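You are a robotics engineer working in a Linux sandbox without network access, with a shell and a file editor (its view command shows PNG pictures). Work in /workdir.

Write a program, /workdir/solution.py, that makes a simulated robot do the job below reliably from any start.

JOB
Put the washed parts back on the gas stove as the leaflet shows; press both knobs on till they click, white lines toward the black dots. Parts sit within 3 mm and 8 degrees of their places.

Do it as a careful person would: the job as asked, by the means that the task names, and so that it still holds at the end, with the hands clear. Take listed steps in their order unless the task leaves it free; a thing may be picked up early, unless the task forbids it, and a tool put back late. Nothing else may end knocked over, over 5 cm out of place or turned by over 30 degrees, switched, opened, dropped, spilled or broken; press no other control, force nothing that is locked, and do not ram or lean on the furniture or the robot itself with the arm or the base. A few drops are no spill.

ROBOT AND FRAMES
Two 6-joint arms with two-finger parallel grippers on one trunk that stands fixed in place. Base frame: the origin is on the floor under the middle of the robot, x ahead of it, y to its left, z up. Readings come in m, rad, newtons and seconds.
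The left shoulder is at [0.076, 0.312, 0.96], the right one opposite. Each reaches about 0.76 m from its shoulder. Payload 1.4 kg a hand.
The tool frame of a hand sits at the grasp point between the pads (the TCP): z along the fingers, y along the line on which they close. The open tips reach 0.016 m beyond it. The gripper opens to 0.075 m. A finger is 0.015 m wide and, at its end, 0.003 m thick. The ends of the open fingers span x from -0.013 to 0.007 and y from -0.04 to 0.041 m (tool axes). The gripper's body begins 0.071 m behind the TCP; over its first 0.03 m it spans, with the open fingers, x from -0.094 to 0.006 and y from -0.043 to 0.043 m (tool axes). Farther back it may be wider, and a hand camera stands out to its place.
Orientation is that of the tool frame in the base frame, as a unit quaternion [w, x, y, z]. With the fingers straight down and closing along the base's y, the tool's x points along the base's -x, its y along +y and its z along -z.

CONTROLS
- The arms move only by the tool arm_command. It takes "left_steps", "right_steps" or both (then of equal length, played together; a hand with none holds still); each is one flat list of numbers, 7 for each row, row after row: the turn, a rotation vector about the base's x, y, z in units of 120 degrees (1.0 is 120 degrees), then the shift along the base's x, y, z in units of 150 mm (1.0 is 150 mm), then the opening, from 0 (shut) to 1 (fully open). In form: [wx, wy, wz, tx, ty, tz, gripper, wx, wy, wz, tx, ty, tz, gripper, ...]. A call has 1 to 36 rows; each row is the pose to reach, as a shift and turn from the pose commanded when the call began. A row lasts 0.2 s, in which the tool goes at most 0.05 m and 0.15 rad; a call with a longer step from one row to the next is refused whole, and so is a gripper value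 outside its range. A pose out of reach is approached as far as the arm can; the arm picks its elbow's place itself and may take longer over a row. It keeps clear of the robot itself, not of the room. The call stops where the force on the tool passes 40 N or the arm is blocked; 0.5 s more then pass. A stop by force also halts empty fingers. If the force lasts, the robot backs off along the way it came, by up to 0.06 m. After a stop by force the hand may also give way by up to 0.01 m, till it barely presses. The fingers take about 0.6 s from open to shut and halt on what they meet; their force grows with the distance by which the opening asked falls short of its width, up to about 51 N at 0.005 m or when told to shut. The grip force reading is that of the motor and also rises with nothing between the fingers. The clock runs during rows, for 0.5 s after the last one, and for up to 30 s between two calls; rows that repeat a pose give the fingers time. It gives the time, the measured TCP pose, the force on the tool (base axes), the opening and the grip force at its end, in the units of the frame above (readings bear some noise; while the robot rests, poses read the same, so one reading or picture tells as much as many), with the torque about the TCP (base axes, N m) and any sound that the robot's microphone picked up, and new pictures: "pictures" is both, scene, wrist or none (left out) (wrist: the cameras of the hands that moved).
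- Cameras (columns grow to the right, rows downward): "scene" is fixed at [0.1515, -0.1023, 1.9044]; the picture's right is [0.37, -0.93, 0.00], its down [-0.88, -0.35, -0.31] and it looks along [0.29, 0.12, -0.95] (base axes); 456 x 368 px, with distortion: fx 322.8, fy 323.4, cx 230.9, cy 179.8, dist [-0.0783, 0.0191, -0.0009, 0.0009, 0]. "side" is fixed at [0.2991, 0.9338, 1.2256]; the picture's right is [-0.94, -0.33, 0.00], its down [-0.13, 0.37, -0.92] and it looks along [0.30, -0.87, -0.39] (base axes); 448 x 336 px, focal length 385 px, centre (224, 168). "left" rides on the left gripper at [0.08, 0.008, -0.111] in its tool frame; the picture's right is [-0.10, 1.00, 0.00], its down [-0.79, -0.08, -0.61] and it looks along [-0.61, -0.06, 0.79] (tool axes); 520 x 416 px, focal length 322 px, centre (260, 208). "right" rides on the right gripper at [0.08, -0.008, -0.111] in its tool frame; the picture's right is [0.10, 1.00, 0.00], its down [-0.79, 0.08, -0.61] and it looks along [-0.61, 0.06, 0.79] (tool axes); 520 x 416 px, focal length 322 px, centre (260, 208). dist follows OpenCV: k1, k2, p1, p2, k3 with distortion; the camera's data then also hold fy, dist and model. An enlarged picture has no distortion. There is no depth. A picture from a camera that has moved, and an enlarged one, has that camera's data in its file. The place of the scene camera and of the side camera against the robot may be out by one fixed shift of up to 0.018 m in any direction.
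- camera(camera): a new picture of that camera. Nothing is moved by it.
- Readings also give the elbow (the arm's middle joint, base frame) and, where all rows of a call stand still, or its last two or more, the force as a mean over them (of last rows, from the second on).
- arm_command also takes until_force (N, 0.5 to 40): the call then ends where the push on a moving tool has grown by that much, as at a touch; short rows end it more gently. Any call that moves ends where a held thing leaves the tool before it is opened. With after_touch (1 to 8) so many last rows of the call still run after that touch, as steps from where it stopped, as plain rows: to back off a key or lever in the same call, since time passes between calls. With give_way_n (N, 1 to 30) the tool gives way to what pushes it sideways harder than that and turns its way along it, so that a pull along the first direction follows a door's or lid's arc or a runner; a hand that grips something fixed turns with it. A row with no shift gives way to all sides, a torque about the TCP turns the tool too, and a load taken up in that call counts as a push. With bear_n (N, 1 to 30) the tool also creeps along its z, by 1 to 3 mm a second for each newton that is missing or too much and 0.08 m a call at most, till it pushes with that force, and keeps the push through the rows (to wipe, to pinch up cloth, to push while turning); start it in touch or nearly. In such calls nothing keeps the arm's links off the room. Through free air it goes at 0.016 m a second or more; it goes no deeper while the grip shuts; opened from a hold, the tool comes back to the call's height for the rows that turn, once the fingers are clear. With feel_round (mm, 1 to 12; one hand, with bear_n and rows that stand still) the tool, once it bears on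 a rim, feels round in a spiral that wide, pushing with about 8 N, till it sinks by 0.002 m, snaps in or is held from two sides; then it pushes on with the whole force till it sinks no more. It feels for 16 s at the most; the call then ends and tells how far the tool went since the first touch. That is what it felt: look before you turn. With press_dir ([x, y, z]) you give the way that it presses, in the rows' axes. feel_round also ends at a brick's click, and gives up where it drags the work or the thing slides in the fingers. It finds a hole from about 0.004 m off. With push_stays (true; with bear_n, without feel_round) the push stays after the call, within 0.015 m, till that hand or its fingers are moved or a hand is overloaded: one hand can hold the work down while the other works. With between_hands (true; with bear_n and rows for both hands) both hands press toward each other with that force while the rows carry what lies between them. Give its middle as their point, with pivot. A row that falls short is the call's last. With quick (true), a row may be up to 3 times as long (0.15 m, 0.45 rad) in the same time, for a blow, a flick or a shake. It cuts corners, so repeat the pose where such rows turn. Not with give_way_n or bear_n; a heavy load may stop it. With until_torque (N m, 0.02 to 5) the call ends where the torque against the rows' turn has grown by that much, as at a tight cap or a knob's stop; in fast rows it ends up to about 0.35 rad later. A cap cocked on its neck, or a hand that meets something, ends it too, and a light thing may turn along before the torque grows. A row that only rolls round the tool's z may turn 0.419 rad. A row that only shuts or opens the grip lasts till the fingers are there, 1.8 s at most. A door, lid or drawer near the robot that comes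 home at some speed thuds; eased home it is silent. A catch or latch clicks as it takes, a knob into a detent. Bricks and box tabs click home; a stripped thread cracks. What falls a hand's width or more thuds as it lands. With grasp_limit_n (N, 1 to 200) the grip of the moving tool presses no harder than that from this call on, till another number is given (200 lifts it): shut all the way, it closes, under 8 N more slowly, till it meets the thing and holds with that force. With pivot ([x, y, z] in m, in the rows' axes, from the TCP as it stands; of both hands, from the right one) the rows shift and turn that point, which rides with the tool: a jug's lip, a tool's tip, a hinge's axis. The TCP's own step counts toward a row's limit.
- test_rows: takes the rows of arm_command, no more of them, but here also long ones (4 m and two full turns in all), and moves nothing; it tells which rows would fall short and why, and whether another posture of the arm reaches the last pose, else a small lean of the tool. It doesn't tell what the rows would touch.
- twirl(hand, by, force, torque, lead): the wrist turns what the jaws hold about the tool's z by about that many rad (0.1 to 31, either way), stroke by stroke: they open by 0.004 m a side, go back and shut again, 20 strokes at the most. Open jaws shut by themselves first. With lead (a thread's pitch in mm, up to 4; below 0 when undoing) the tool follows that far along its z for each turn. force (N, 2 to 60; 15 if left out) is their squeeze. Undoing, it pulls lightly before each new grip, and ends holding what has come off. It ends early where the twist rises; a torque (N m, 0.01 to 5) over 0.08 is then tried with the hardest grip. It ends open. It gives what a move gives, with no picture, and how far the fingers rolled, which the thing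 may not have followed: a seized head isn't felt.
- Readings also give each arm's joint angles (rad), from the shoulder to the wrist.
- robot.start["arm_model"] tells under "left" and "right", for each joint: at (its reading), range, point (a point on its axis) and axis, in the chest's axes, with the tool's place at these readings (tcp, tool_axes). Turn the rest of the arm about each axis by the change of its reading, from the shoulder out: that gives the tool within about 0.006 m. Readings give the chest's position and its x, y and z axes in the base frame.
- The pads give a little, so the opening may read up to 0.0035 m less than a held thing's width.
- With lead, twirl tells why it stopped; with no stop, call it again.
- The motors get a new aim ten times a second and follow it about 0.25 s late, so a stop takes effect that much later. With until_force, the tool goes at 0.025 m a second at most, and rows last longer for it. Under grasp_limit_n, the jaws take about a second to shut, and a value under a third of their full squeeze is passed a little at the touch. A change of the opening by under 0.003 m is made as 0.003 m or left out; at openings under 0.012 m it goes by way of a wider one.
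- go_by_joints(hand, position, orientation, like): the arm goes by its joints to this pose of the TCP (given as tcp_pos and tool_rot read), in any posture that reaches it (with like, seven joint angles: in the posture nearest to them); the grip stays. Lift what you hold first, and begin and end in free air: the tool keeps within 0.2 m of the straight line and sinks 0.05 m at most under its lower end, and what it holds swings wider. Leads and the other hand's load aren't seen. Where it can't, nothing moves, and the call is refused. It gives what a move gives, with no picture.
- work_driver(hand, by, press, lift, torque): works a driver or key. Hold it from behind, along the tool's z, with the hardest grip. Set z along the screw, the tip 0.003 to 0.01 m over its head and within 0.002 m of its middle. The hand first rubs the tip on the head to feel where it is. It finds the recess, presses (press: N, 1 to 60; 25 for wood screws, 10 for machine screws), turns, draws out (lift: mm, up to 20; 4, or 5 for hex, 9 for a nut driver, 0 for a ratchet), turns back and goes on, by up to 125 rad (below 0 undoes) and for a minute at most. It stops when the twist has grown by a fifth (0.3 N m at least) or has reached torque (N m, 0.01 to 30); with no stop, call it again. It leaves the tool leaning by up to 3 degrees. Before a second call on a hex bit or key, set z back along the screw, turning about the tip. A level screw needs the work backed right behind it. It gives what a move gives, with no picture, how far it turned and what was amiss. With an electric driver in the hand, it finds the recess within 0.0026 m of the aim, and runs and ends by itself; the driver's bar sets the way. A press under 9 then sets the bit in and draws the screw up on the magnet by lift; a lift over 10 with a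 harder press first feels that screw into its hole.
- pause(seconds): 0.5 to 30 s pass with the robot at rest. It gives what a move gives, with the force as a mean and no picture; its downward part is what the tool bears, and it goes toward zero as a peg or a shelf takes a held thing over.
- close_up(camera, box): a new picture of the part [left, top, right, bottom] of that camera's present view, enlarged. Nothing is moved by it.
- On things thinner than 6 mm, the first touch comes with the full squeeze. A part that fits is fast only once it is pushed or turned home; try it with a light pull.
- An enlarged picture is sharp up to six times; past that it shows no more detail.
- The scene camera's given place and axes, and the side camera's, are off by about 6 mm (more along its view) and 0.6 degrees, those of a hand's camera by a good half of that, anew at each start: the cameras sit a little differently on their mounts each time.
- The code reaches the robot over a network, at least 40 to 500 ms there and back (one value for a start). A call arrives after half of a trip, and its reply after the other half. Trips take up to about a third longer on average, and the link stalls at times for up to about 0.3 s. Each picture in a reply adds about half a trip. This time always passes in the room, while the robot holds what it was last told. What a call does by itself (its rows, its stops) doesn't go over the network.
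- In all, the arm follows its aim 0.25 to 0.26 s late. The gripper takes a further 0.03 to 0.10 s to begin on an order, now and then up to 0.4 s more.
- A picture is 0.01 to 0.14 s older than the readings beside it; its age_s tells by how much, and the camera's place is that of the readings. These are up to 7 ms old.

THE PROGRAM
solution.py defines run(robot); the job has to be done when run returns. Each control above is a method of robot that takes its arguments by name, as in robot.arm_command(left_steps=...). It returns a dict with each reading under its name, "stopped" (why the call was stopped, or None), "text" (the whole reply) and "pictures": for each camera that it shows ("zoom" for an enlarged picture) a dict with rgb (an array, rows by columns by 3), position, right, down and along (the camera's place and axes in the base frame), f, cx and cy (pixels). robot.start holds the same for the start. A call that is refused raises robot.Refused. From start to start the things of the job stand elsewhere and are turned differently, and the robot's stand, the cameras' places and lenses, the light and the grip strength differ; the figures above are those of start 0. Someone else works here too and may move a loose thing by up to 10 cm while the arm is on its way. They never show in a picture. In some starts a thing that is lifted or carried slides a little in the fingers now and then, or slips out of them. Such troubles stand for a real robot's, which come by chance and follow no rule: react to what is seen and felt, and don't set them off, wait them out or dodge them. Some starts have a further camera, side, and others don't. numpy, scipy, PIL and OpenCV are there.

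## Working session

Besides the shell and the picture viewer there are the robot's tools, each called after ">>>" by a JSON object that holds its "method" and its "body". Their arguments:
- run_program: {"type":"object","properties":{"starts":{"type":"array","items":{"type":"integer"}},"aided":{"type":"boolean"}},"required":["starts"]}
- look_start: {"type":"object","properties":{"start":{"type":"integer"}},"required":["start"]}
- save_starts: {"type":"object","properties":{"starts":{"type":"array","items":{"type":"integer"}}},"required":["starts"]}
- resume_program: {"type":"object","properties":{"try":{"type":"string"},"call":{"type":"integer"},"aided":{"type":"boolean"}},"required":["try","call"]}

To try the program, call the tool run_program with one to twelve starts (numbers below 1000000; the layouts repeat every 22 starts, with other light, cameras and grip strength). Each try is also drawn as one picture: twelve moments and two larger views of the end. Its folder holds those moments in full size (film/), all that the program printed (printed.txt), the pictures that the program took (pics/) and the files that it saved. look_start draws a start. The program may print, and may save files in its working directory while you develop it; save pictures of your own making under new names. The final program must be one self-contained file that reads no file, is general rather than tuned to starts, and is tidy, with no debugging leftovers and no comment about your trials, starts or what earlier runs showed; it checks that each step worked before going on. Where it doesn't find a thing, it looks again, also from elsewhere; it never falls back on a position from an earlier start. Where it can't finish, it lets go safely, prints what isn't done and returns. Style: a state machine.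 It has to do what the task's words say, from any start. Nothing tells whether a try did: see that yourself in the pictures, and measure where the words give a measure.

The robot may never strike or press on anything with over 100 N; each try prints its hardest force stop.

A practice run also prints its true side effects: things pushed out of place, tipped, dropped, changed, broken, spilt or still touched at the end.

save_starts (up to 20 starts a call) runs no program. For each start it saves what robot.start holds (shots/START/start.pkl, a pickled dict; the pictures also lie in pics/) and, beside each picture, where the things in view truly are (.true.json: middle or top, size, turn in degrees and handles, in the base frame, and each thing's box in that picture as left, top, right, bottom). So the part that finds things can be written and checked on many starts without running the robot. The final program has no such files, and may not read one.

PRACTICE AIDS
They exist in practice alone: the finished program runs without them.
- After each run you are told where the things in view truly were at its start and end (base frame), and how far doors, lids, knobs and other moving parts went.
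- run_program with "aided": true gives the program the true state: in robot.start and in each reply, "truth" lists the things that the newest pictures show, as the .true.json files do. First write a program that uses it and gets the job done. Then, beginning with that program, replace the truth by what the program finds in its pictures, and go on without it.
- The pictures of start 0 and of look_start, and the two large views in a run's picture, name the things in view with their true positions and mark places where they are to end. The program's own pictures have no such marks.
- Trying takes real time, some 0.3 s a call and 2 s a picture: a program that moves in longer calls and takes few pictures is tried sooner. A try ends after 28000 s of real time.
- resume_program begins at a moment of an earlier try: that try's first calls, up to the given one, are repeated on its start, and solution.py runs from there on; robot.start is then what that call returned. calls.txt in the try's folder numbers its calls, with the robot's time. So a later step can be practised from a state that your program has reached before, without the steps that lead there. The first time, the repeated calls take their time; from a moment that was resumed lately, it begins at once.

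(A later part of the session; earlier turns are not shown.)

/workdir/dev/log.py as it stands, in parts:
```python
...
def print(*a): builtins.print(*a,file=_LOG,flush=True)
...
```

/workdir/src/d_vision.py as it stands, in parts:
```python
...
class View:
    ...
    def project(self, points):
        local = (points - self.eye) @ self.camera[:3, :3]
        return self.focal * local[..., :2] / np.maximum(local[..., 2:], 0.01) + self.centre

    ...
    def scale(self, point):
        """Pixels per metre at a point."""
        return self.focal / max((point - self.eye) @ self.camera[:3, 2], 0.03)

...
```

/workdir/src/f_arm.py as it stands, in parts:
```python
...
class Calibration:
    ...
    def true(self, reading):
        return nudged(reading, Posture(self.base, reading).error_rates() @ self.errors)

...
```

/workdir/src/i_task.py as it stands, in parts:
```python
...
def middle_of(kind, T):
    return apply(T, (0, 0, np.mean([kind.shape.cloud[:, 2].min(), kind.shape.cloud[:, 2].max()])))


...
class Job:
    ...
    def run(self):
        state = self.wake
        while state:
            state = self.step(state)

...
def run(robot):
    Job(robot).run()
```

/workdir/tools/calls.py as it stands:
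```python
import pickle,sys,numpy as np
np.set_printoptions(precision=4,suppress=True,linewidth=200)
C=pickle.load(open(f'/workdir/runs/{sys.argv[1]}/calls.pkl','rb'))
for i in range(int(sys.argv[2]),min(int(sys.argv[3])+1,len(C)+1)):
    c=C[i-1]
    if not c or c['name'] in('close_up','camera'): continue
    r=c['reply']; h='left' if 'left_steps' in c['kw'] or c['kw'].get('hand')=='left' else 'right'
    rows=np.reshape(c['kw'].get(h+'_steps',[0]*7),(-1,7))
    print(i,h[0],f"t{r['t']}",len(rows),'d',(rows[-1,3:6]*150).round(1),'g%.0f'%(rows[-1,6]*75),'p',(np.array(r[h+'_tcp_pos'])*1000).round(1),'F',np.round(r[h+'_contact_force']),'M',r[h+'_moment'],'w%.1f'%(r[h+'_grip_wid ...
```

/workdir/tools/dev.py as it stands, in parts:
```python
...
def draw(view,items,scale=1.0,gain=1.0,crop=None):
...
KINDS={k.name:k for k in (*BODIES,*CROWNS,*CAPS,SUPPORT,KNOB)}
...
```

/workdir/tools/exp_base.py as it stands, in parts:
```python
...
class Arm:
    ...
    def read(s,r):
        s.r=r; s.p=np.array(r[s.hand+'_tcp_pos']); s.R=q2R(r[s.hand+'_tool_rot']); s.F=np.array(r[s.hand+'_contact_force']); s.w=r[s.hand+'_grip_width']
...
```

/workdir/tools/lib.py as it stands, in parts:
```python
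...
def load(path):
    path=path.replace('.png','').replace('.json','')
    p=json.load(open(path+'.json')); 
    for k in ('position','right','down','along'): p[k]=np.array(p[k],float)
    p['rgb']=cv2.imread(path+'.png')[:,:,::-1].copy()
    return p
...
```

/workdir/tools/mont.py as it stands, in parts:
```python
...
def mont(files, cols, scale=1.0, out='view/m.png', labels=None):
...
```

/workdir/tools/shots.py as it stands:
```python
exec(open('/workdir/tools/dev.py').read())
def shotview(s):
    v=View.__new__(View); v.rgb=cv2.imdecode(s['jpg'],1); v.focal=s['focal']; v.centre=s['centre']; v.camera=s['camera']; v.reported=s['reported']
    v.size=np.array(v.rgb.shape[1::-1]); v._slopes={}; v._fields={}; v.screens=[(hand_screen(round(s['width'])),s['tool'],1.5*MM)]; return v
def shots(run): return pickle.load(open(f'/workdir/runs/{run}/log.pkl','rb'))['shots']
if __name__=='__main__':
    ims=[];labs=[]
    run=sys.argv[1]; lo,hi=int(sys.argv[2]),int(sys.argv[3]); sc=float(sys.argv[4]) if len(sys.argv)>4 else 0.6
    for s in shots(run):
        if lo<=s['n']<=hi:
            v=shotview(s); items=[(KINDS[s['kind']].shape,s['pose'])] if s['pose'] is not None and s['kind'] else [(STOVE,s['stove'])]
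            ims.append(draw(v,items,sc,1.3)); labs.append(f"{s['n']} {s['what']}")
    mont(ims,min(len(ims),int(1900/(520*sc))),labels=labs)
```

```bash
cd /workdir; tail -1 runs/014_start*/log.txt; awk '/== pan support of the left/{f=1} f' runs/014_start4/log.txt | grep -v -e found -e wide | cut -c1-120 | head -190
```

```text
== pan support of the left burner left t447
#259 look
  #261 look s0.67 m584 [3.7 -0.1 -1.5 0.3 -0.4 -0.2] tilt5
  #261 drop -1.6
#261 approach g0 lean60 w74.8 F[-10 -0 -1]
  #263 approach s0.64 m355 [1.5 3.2 0.7 -0.1 0.0 -0.1] tilt5
#263 grasp
#272 carry g0 lean60 w5.8 F[13 3 -5]
  #273 in hand s0.60 m291 [0.8 -0.5 0.7 0.0 -0.0 -0.0] tilt5
#274 align g0 lean60 w5.8 F[-0 1 -1]
  #275 in hand s0.59 m256 [0.1 -0.0 -0.2 -0.0 -0.0 0.1] tilt3
  #275 stove s0.69 m340 [1.5 -0.7 0.6 -0.4 -0.3 0.2]
#275 insert
  #279 down lined up [-0.2 0.2 10.7 -0.4 -0.0 -0.0] lag[2.6 -1.1 -1.4] F[2 -1 -2]
  #280 down [-0.2 -0.1 4.8 -0.4 -0.0 -0.0] lag[2.7 -0.8 -2.0] F[-0 -1 -1]
  #281 down [0.9 -0.6 0.5 -0.6 -0.4 -0.1] lag[1.6 -0.2 -3.9] F[0 -0 1]
#281 release
  #282 in hand s0.54 m205 [-0.1 0.2 -0.3 0.0 0.0 0.0] tilt1
#285 check
  #286 stove s0.76 m398 [-0.8 -1.2 -1.6 0.1 0.0 -0.1]
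  #286 placed s0.64 m392 [-0.2 -0.0 0.4 -0.0 -0.1 -0.5] tilt0
#286 choose
== pan support of the right burner right t497
#287 look
  #289 look s0.68 m515 [0.6 -0.5 -0.9 -0.0 -0.0 0.4] tilt4
  #289 drop -1.3
#289 approach g0 lean40 w75.0 F[-10 3 -1]
  #291 approach s0.62 m379 [-1.4 -2.7 1.0 -0.3 -0.3 -0.2] tilt4
#291 grasp
#298 carry g0 lean40 w5.8 F[11 -6 -5]
  #299 in hand s0.56 m313 [0.8 0.0 -0.3 -0.0 0.0 0.1] tilt4
#300 align g0 lean40 w5.8 F[0 -0 -1]
  #301 in hand s0.62 m380 [-0.2 -0.3 0.0 0.1 0.1 -0.1] tilt1
  #301 stove s0.72 m256 [1.7 -1.5 -0.4 -0.3 -0.3 -0.3]
#301 insert
  #306 down lined up [0.9 -0.3 9.5 0.2 -0.2 -0.1] lag[-0.4 0.8 5.0] F[-0 0 -6]
  #307 down [1.5 -0.4 6.9 0.3 -0.3 -0.0] lag[-1.0 0.9 1.1] F[-0 1 -1]
  #308 down [1.0 -0.3 1.0 0.3 -0.1 -0.0] lag[-0.5 0.7 0.6] F[-1 1 -1]
  #309 down [1.0 0.2 0.3 0.3 -0.2 0.1] lag[-0.5 0.2 -1.3] F[-1 -1 1]
#309 release
  #310 in hand s0.62 m376 [0.2 -0.3 0.1 -0.2 -0.0 -0.1] tilt0
#313 check
  #314 stove s0.75 m206 [-2.3 2.4 0.2 0.1 -0.2 0.4]
  #314 placed s0.64 m479 [1.8 0.3 -0.1 -0.2 0.2 -0.2] tilt0
#314 choose
== gas knob of the left burner left t543
#315 look
  #317 look s0.66 m85 [3.1 0.4 -6.6 4.0 3.9 0.0] tilt5
  #317 drop -7.4
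#317 approach g1 lean35 w74.6 F[-7 2 -1]
  #319 approach s0.59 m61 [-1.0 -0.2 3.1 -0.9 -2.1 -0.8] tilt3
#319 grasp
#325 carry g1 lean35 w35.0 F[-2 -1 -2]
  #326 in hand s0.68 m60 [1.2 -0.2 1.5 -0.5 -0.9 1.3] tilt2
#327 align g1 lean34 w35.0 F[0 0 2]
  #328 in hand s0.74 m73 [0.3 0.6 0.0 0.1 0.2 -0.1] tilt0
  #328 stove s0.55 m179 [1.4 -0.4 1.1 -0.2 -0.2 -0.1]
#328 insert
  #334 down lined up [0.3 0.4 16.0 -0.0 0.0 -0.2] lag[-0.0 -2.1 -1.0] F[-5 4 -0]
  #335 down [0.3 0.2 12.2 -0.1 -0.0 -0.2] lag[-0.0 -1.8 -3.7] F[-0 -0 2]
  #336 down [0.4 0.5 5.1 -0.1 -0.1 -0.2] lag[-0.0 -2.0 -3.0] F[1 -1 2]
  #337 down [0.6 -0.0 1.3 -0.2 -0.0 -0.2] lag[-0.2 -1.5 -5.7] F[-2 2 6]
  #338 down [-0.1 -1.1 0.7 -1.0 0.2 -0.1] lag[0.5 -0.4 -8.0] F[6 0 9]
#338 press
  #339 down press [-0.2 -1.1 0.0 -1.0 0.2 0.1] lag[0.6 -0.4 -10.3] F[3 0 12]
  ! 340 ['heard: snap']
  #340 down press [-0.7 -1.2 -1.7 -1.0 0.2 0.1] lag[1.1 -0.3 -11.6] F[1 2 14]
  #341 down press [-0.6 -1.2 -2.2 -1.1 0.1 -0.0] lag[1.0 -0.3 -14.1] F[-5 4 16]
  #342 down press [-0.8 -1.4 -2.8 -1.2 0.2 -0.0] lag[1.2 -0.1 -16.5] F[-5 5 20]
  #343 down press [-1.1 -1.6 -3.3 -1.4 0.3 -0.1] lag[1.5 0.1 -19.0] F[-2 5 23]
  #344 down press [-1.0 -1.4 -4.1 -1.6 0.3 0.0] lag[1.4 0.0 -21.2] F[-10 8 25]
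  #345 down press [-1.5 -1.3 -6.9 -1.6 0.5 -0.1] lag[2.0 -0.1 -21.4] F[-5 8 28]
  #346 down press [-2.0 -1.0 -9.3 -1.7 0.6 0.1] lag[2.5 -0.4 -22.0] F[-8 9 28]
#347 release
  #348 in hand s0.70 m65 [-0.1 0.7 0.3 4.0 0.3 1.4] tilt1
#351 check
  #352 stove s0.60 m174 [1.0 0.5 1.5 -0.1 -0.1 0.0]
  #352 placed s0.61 m70 [0.3 -3.7 -1.1 -1.6 0.7 2.3] tilt2
#352 choose
== gas knob of the right burner right t605
#354 look
  #356 look s0.64 m93 [0.2 -0.9 -4.9 3.4 0.6 -0.5] tilt4
  #356 drop -5.2
#356 approach g0 lean5 w75.0 F[-7 1 0]
  #358 approach s0.57 m55 [-0.5 0.7 -1.1 -1.1 1.6 -0.7] tilt2
#358 grasp
#365 carry g0 lean5 w10.3 F[0 -0 -2]
  #366 in hand s0.64 m56 [-1.9 -1.6 -1.9 -4.2 4.2 3.5] tilt4
#367 align g0 lean2 w10.3 F[-1 -0 2]
  #368 in hand s0.63 m50 [-0.2 1.6 1.0 0.1 -0.9 1.5] tilt1
  #368 stove s0.68 m82 [1.9 3.6 0.0 0.5 -0.3 -0.2]
#368 insert
  #370 down lined up [0.5 0.1 2.2 0.1 -0.0 -0.2] lag[1.1 3.1 -0.8] F[-10 -4 0]
  #371 down [1.3 0.6 -0.7 0.1 0.1 -0.2] lag[0.4 2.6 -1.6] F[-1 -0 1]
#371 release
  #372 in hand s0.65 m55 [-0.5 1.3 1.7 0.6 -0.4 -0.2] tilt1
#375 check
  #376 stove s0.64 m90 [1.0 -1.4 0.9 0.0 0.1 -0.2]
  #376 placed s0.55 m64 [-1.0 1.6 -0.8 -0.8 1.8 -1.7] tilt2
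#376 choose
== gas knob of the right burner right t640
#376 look
  #378 look s0.62 m69 [1.6 3.3 -5.3 -1.0 2.6 -4.3] tilt5
  #378 drop -7.6
== gas knob of the right burner left t657
#379 look
  #382 look s0.56 m61 [-2.7 -4.5 4.1 3.6 -3.1 0.4] tilt2
  #382 drop -2.8
== gas knob of the right burner right t675
#384 look
  #386 look s0.63 m70 [2.5 4.6 -4.7 -3.6 3.0 -0.5] tilt5
  #386 drop -8.2
== gas knob of the right burner left t691
#387 look
  #390 look s0.56 m58 [-2.5 -4.2 4.7 3.6 -3.0 0.6] tilt2
  #390 drop -2.8
== gas knob of the right burner right t710
#392 look
  #394 look s0.58 m62 [1.8 4.0 -3.4 -1.7 2.3 1.1] tilt4
  #394 drop -6.7
#394 approach g0 lean30 w75.0 F[-7 -2 -1]
  #396 approach s0.53 m56 [-0.8 -2.5 5.1 0.0 -4.4 -1.4] tilt1
#396 grasp
#401 carry g0 lean30 w10.3 F[0 2 -2]
  #402 in hand s0.55 m47 [0.9 1.4 -0.0 -1.3 -0.6 -1.8] tilt2
#403 align g0 lean31 w10.3 F[3 2 0]
  #404 in hand s0.63 m53 [-0.4 1.0 0.2 0.6 0.2 1.5] tilt1
  #404 stove s0.70 m220 [1.2 -1.6 -0.8 -0.2 -0.1 -0.3]
#404 insert
  #410 down lined up [0.4 0.7 16.5 -0.0 -0.1 0.1] lag[1.7 1.4 -0.1] F[4 -0 -1]
  #411 down [-0.3 -0.0 13.5 -0.1 -0.1 -0.0] lag[2.4 2.1 -3.6] F[-1 -1 7]
  #412 down [0.0 -1.1 11.7 -0.0 -0.1 0.0] lag[2.1 3.2 -8.3] F[-5 -0 21]
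#413 align g0 lean32 w10.2 F[-0 0 -3]
  #414 in hand s0.63 m53 [-0.7 0.4 0.6 -0.0 -0.1 -1.0] tilt0
  #414 stove s0.67 m211 [-0.7 0.9 0.9 0.1 -0.0 0.2]
#414 insert
  #420 down lined up [1.0 0.9 16.4 -0.0 -0.2 0.2] lag[1.3 0.9 0.5] F[-5 -1 -1]
  #421 down [0.5 0.3 13.7 -0.0 -0.1 0.2] lag[1.8 1.5 -3.3] F[0 -0 9]
  #422 down [0.2 0.7 12.2 -0.2 -0.4 0.1] lag[2.1 1.1 -8.3] F[-8 -3 18]
#423 align g0 lean32 w10.2 F[-1 0 -3]
  #424 in hand s0.64 m56 [-0.1 -0.5 -0.4 -0.3 0.1 -0.6] tilt1
  #424 stove s0.67 m205 [-0.1 0.2 -0.1 -0.1 0.0 0.0]
#424 insert
  #429 down lined up [0.2 0.6 16.3 0.0 0.0 0.2] lag[1.0 0.7 -1.5] F[1 1 1]
  #430 down [-1.0 0.3 12.8 -0.1 0.3 0.3] lag[2.2 1.0 -4.5] F[-2 0 10]
  #431 down [-1.0 -0.6 11.1 -0.2 0.0 0.3] lag[2.2 1.9 -9.3] F[-7 -1 22]
#432 align g0 lean32 w10.2 F[-3 -1 -2]
  #433 in hand s0.62 m53 [0.2 0.0 0.5 -0.1 -0.1 -0.1] tilt0
  #433 stove s0.67 m205 [0.2 -0.2 -0.0 -0.0 0.0 -0.1]
#433 insert
  #439 down lined up [-0.2 0.1 15.8 0.0 -0.1 0.0] lag[1.4 1.3 0.3] F[0 -0 -1]
  #440 down [-0.7 0.3 13.6 -0.0 0.1 0.2] lag[2.0 1.1 -4.0] F[-2 -1 8]
  #441 down [-1.0 0.1 11.9 -0.0 -0.2 0.2] lag[2.3 1.3 -8.8] F[-5 -2 20]
#442 align g0 lean32 w10.2 F[-1 -1 -3]
  #443 in hand s0.63 m53 [0.2 0.1 -0.0 0.3 -0.0 1.2] tilt0
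  #443 stove s0.70 m212 [0.2 0.2 -0.2 -0.1 -0.1 -0.0]
#443 insert
  #446 down lined up [-0.4 -0.3 16.9 -0.1 0.5 -0.3] lag[2.7 0.9 -1.6] F[-2 -0 3]
  #447 down [0.6 -0.7 10.6 -0.3 0.3 -0.4] lag[1.8 1.2 -1.8] F[0 -1 2]
  #448 down [0.4 -0.2 4.4 -0.3 0.3 -0.4] lag[2.0 0.7 -2.1] F[0 0 2]
  #449 down [0.7 -1.7 0.5 -0.2 0.3 -0.5] lag[1.7 2.2 -4.1] F[-8 -2 9]
#449 press
  #450 down press [0.9 -0.2 0.0 -0.3 0.3 -0.5] lag[1.5 2.2 -6.6] F[-4 0 14]
  ! 451 ['heard: snap']
  #451 down press [0.3 -0.5 -1.4 -0.3 0.4 -0.5] lag[2.1 2.5 -8.1] F[-5 -0 18]
  #452 down press [0.1 -0.2 -2.2 -0.3 0.3 -0.5] lag[2.3 2.2 -10.3] F[-4 -1 23]
  #453 down press [-0.0 -0.3 -3.7 -0.4 0.4 -0.4] lag[2.4 2.2 -11.8] F[-11 -3 27]
  #454 down press [-0.6 -1.0 -6.6 -0.5 0.6 -0.6] lag[3.0 2.9 -11.9] F[-9 -2 28]
#455 release
  #456 in hand s0.57 m42 [0.2 -0.0 -1.0 0.3 1.0 0.7] tilt1
#459 check
  #460 stove s0.68 m193 [-0.7 1.7 -0.7 -0.1 0.1 0.1]
  #460 placed s0.57 m57 [1.6 -0.2 0.3 0.5 1.4 0.5] tilt1
#460 choose
#460 finish
wall 1945 waited 1653 cpu 203tail: option used in invalid context -- 1
```

```bash
cd /workdir && rm -f view/m.png; cat > /tmp/v2.py <<'E'
__name__='x'; exec(open('/workdir/tools/shots.py').read())
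def crop(s,size=380,gain=2.0,over=False,zoom=1.0):
    v=shotview(s); k=KINDS[s['kind']]; c=v.project(middle_of(k,s['pose'])); h=v.scale(s['pose'][:3,3])*k.radius*1.35/zoom
    sc=size/2/h
    im=draw(v,[(k.shape,s['pose'])] if over else [],sc,gain); c=(c*sc).astype(int)
    im=cv2.copyMakeBorder(im,*[size]*4,cv2.BORDER_CONSTANT); return im[c[1]+size//2:c[1]+size*3//2,c[0]+size//2:c[0]+size*3//2][::-1,::-1]
E
cat > /tmp/v3.py <<'E'
exec(open('/tmp/v2.py').read())
ims=[];labs=[]
for run in('014_start4','014_start10','014_start14'):
    S=[s for s in shots(run) if s['kind']=='gas knob' and s['what'] in('look','approach','placed')]
    for s in S[:2]+S[2:3]+S[-2:]: ims.append(crop(s)); labs.append(f"{run[-2:]} {s['n']} {s['what']}")
mont(ims,5,labels=labs)
E
python /tmp/v3.py; grep -h '"gas knob"' -A12 shots/4/pics/000_scene.true.json | tr -d ' \n' | head -c 600; python - <<'E'
import json
for t in json.load(open('/workdir/shots/10/pics/000_scene.true.json'))['things']: print(t['name'],t['size'],t['foot_top_z'],t['tilt'])
E
```

```text
{"time_s":0.0,"things":[{"name":"largeburnerbody","centre":[0.52,0.355,0.759],"size":[0.066,0.083,0.039],"yaw":-98.0,"tilt":0,"foot_top_z":[0.74,0.779],"box":[152,120,173,140]},{"name":"largeburnercrown","centre":[0.41,-0.326,0.756],"size":[0.058,0.058,0.016],"yaw":-93.0,"tilt":17,"foot_top_z":[0.736,0.776],"box":[294,257,312,276]},{"name":"largeburnercap","centre":[0.458,0.189,0.759],"size":[0.06,0.06,0.014],"yaw":112.0,"tilt":0,"foot_top_z":[0.752,0.766],"box":[179,161,196,177]},{"name":"pansupport","centre":[0.714,0.266,0.775],"size":[0.146,0.146,0.058],"yaw":-46.0,"tilt":5,"foot_top_z":[0.large burner body [0.066, 0.083, 0.039] [0.752, 0.791] 0
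large burner crown [0.058, 0.058, 0.016] [0.752, 0.768] 0
large burner cap [0.06, 0.06, 0.014] [0.752, 0.766] 0
pan support [0.146, 0.146, 0.058] [0.74, 0.811] 5
small burner body [0.05, 0.067, 0.039] [0.752, 0.791] 0
small burner crown [0.042, 0.042, 0.016] [0.74, 0.756] 0
small burner cap [0.044, 0.044, 0.014] [0.752, 0.766] 0
pan support [0.146, 0.146, 0.058] [0.74, 0.811] 5
gas knob [0.036, 0.036, 0.024] [0.752, 0.776] 0
gas knob [0.036, 0.036, 0.024] [0.736, 0.782] 29
stove parts board [0.21, 0.33, 0.02] [0.74, 0.76] 0
```

View /workdir/view/m.png

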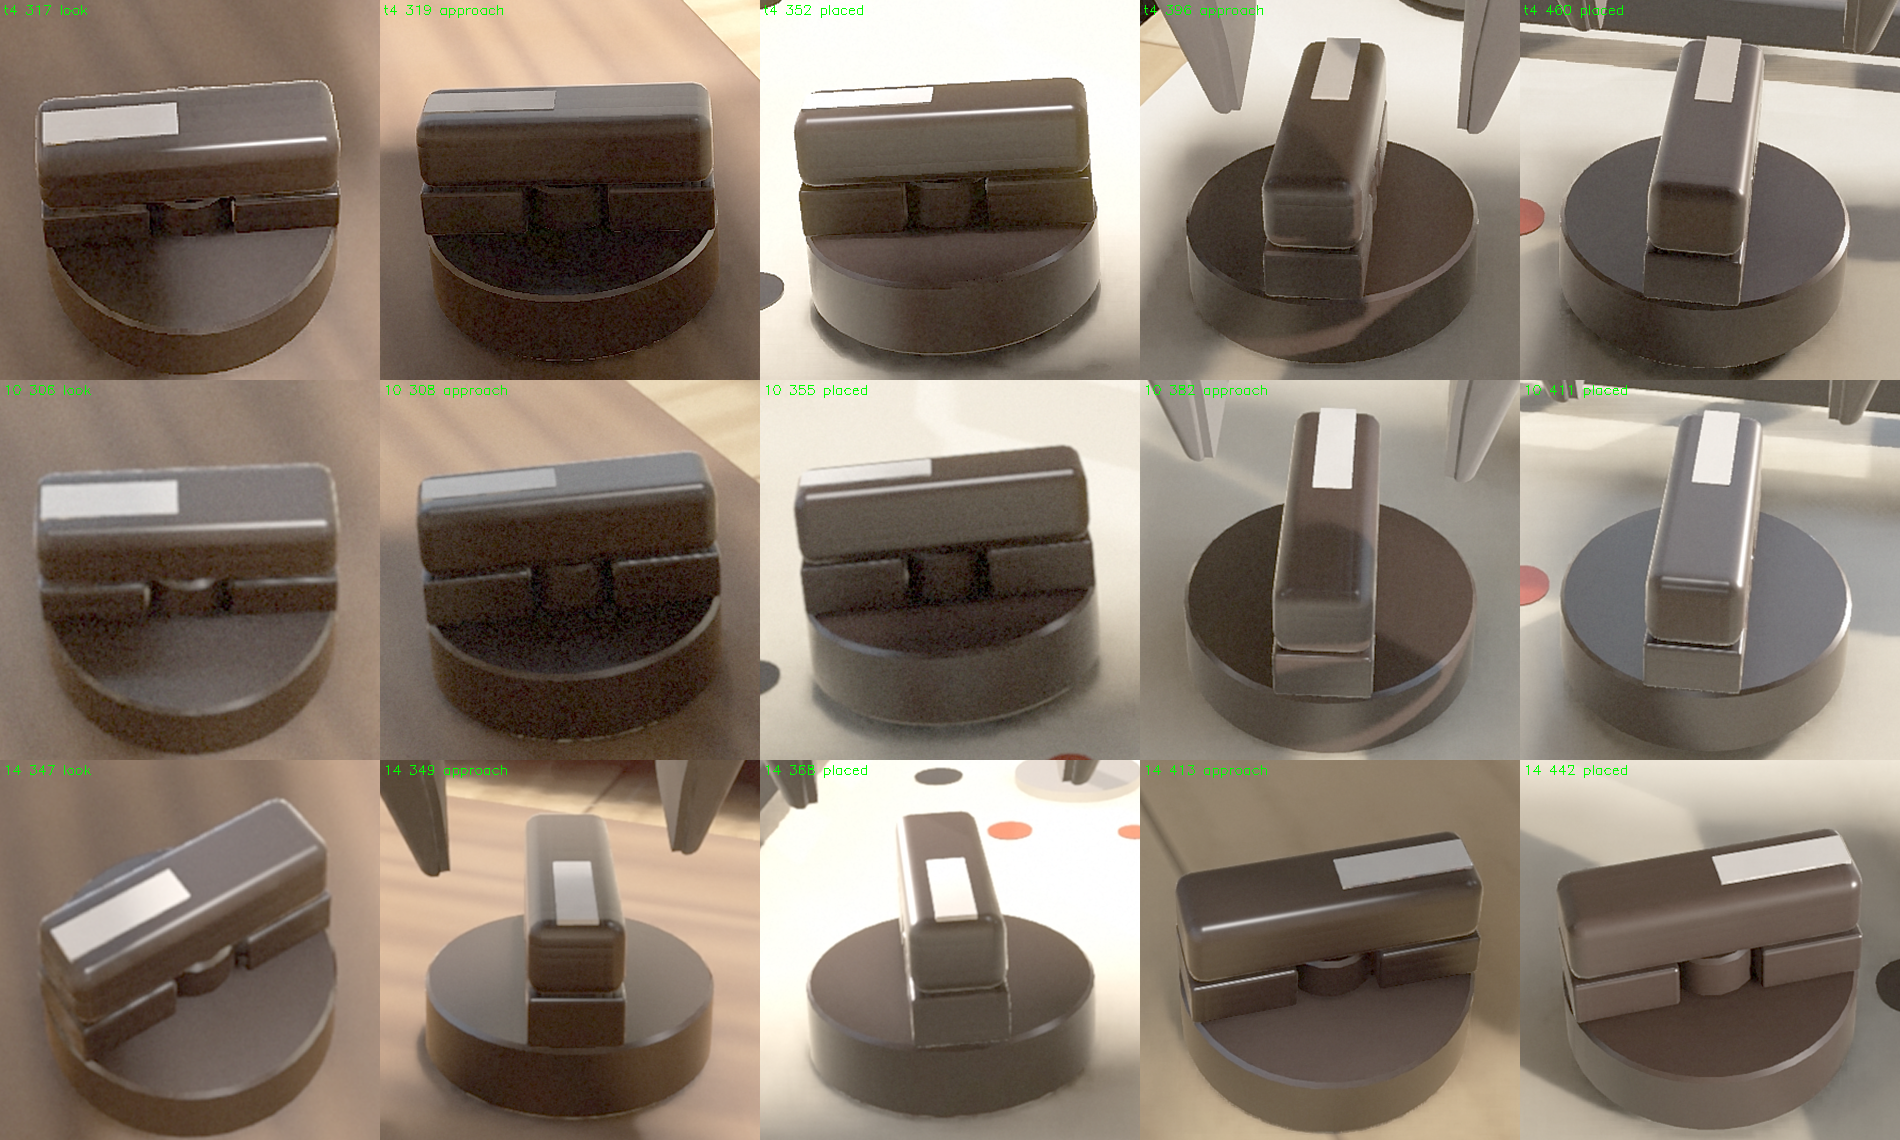

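```bash
cd /workdir && rm -f view/m.png; cat > /tmp/v3.py <<'E'
exec(open('/tmp/v2.py').read())
ims=[];labs=[]
def pick(run,kind,what,i=0,**k):
    S=[s for s in shots(run) if s['kind']==kind and s['what']==what]; s=S[i]; ims.append(crop(s,**k)); labs.append(f"{run[-2:]} {s['n']} {s['what']}")
for w in('look','approach','in hand','placed'): pick('014_start10','large burner cap',w)
pick('014_start14','small burner cap','approach')
for w in('look','approach','in hand','placed'): pick('014_start10','large burner crown',w)
pick('014_start14','small burner cap','in hand',1)
for w in('look','approach','in hand'): pick('014_start10','pan support',w,zoom=1.2)
pick('014_start10','large burner body','approach',zoom=1.3); pick('014_start14','small burner body','in hand',1,zoom=1.3)
mont(ims,5,labels=labs)
E
python /tmp/v3.py; awk '/== small burner cap/{f=1} f' runs/014_start0/log.txt | grep -v -e wide | grep -v 'found.*\(supp\|knob\)'| cut -c1-130 | head -70
```

```text
== small burner cap of the right burner right t313
#196 look
  #198 look s0.79 m81 [2.2 -3.0 -2.5 -2.6 -1.7 -10.8] tilt1
  #198 drop -2.2
#198 approach g0 lean40 w74.7 F[-8 2 0]
  #200 approach s0.65 m55 [1.0 -0.9 1.5 -0.5 -0.2 0.0] tilt1
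#200 grasp
#207 carry g0 lean40 w41.7 F[-1 -0 -3]
  #208 in hand s0.58 m42 [0.0 0.3 1.0 -0.3 -0.6 0.0] tilt2
  ! 209 ['stopped in row 15 (right hand): the held thing left the tool; the commanded pose is now the measured one']
Trouble: stopped in row 15 (right hand): the held thing left the tool; the commanded pose is now the measured one
#209 recover
#210 survey
  #222 found small burner cap of the right burner s0.80 m78 [1.0 -90.4 11.6 4.6 -24.6 -8.1]
#222 choose
== small burner cap of the right burner right t341
#222 look
  #224 look s0.58 m23 [-7.1 0.5 -2.7 -23.9 -7.3 10.6] tilt36
  #224 drop -4.1
#224 approach g0 lean15 w75.0 F[0 0 1]
  #226 approach s0.26 m-5 [-11.2 5.0 -5.3 0.2 -0.1 0.2] tilt36
#226 survey
  #238 found small burner cap of the right burner s0.80 m78 [0.9 -91.9 11.4 -17.1 -20.9 10.1]
#238 choose
== small burner cap of the right burner right t385
#238 look
  #240 look s0.60 m13 [0.6 3.0 -2.4 29.2 -5.2 -4.2] tilt29
  #240 drop -3.2
#240 approach g0 lean20 w75.0 F[4 0 1]
  #242 approach s0.31 m1 [1.2 -1.0 4.2 -0.6 0.4 -0.4] tilt29
#242 survey
  #254 found small burner cap of the right burner s0.80 m78 [0.9 -91.9 11.4 -17.2 -20.8 10.1]
#254 choose
== small burner cap of the right burner right t427
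#254 look
  #256 look s0.49 m22 [-9.7 -0.1 -1.1 22.0 -20.7 -9.7] tilt41
  #256 drop -4.1
#256 approach g0 lean10 w75.0 F[-9 -3 -2]
  #258 approach s0.42 m13 [3.7 3.3 -2.7 -0.4 -2.5 -0.4] tilt43
#258 grasp
#265 carry g0 lean8 w41.3 F[-5 -2 -2]
  #266 in hand s0.44 m13 [1.7 -2.9 10.2 0.2 -14.1 0.8] tilt57
#266 finish
Not done: the small burner cap of the right burner is not in its place.
Not done: the pan support of the left burner is not in its place.
Not done: the pan support of the right burner is not in its place.
Not done: the gas knob of the left burner is not in its place.
Not done: the gas knob of the right burner is not in its place.
wall 1260 waited 955 cpu 212
```

View /workdir/view/m.png

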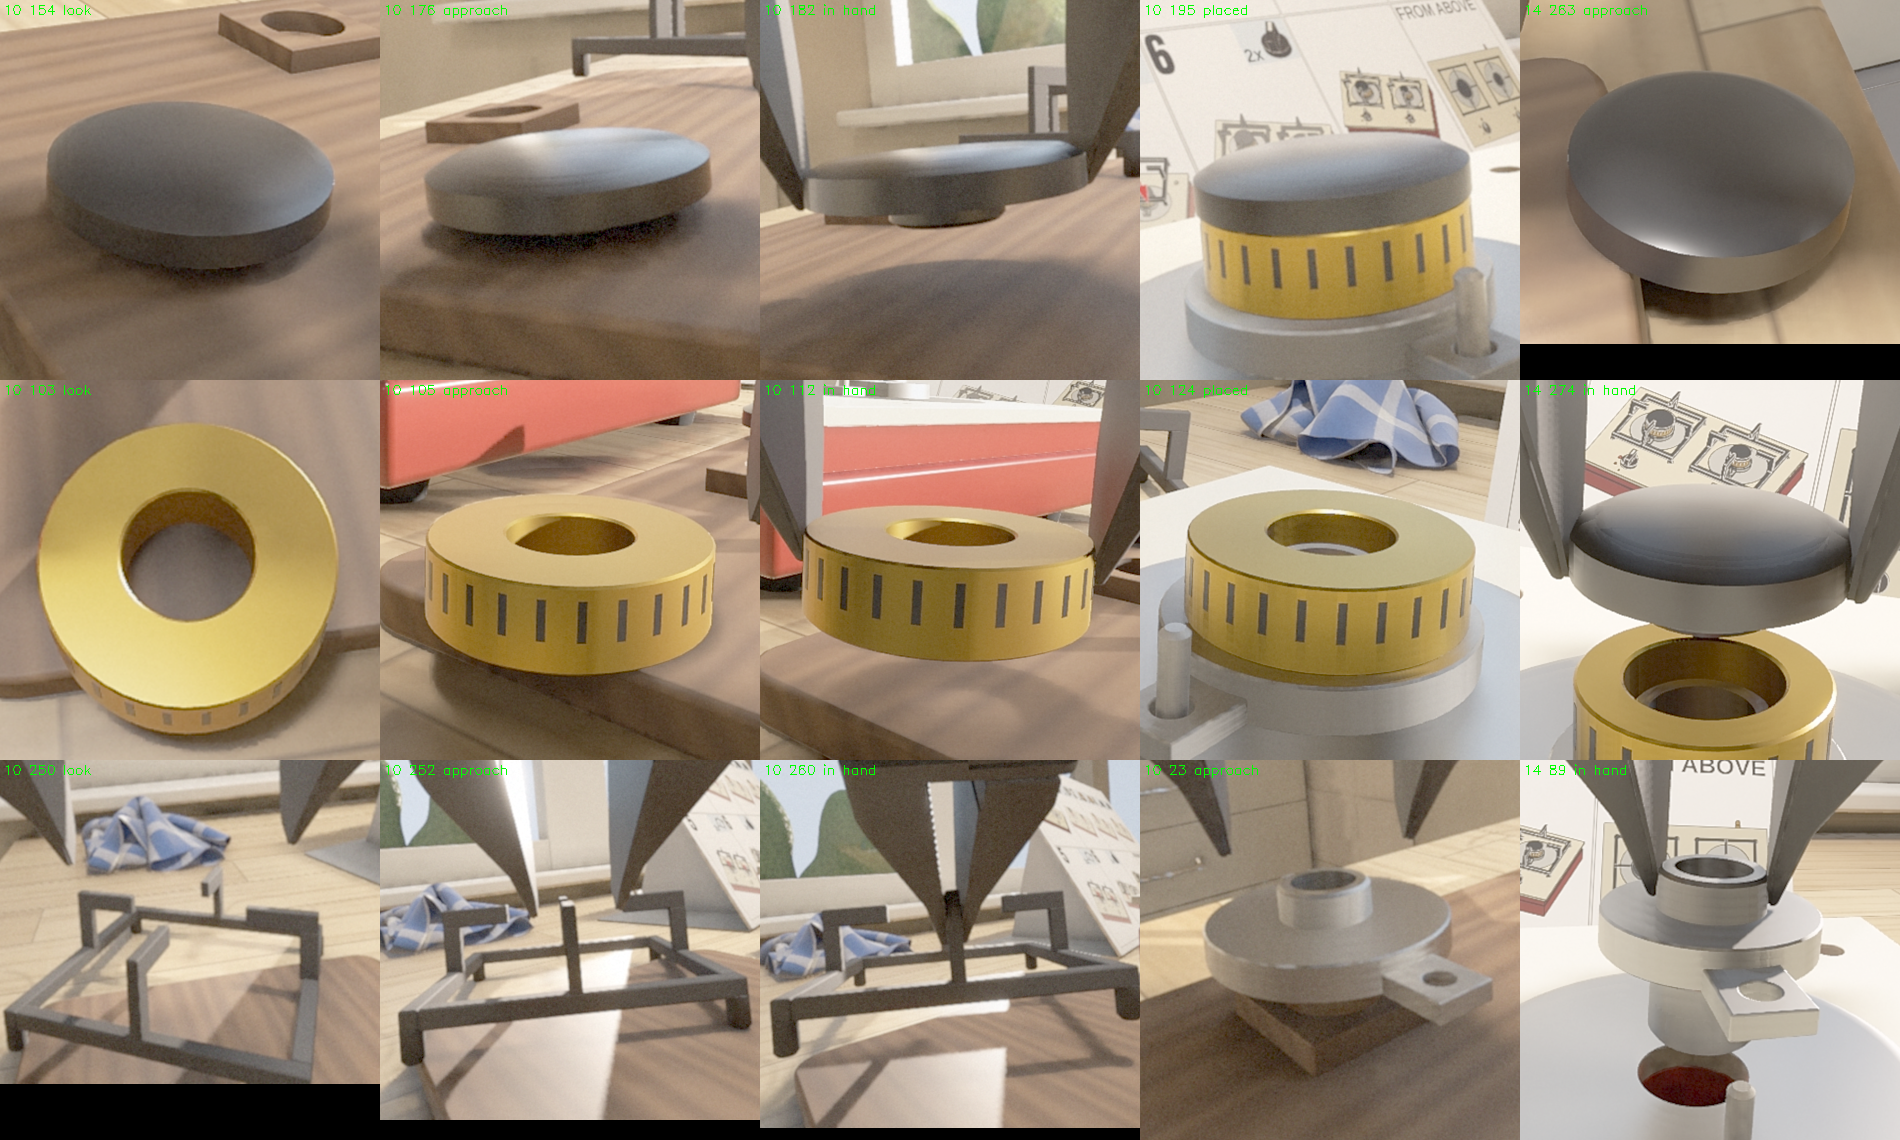

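```bash
cd /workdir && rm -f view/m.png; python tools/shots.py 014_start0 222 270 0.7; for s in 0 4 10 14; do echo $s; grep -e Trouble -e '^#.* survey' runs/014_start$s/log.txt | tr '\n' ' '; tail -n1 runs/014_start$s/log.txt; done; python tools/calls.py 014_start0 206 210
```

```text
0
#0 survey Trouble: stopped in row 15 (right hand): the held thing left the tool; the commanded pose is now the measured one #210 survey #226 survey #242 survey wall 1260 waited 955 cpu 212
4
#0 survey wall 1945 waited 1653 cpu 203
10
#0 survey wall 1826 waited 1536 cpu 197
14
#0 survey wall 1902 waited 1610 cpu 198
206 r t328.6 2 d [0. 0. 0.] g0 p [ 542.5 -457.4  770.4] F [-1. -0.  0.] M [-0.01, 0.03, -0.04] w41.7 gf 50.6   
207 r t329.8 3 d [ 0.4  0.7 18.6] g0 p [ 542.8 -456.1  786.8] F [-1. -0. -3.] M [-0.01, -0.07, 0.01] w41.7 gf 50.9   
209 r t334.2 17 d [ 76.3 314.6  70.7] g0 p [ 618.9 -142.2  860.8] F [-0.  1. -0.] M [-0.03, 0.02, -0.01] w0.0 gf 39.4 {'pictures': 'wrist'} stopped in row 15 (right hand): the held thing left the tool; the commanded pose is now the measured one 
210 r t335.4 3 d [ 0.2 -0.1 30. ] g0 p [ 619.  -142.6  887.9] F [ 1.  1. -3.] M [0.03, -0.02, 0.0] w0.0 gf 39.2   
```

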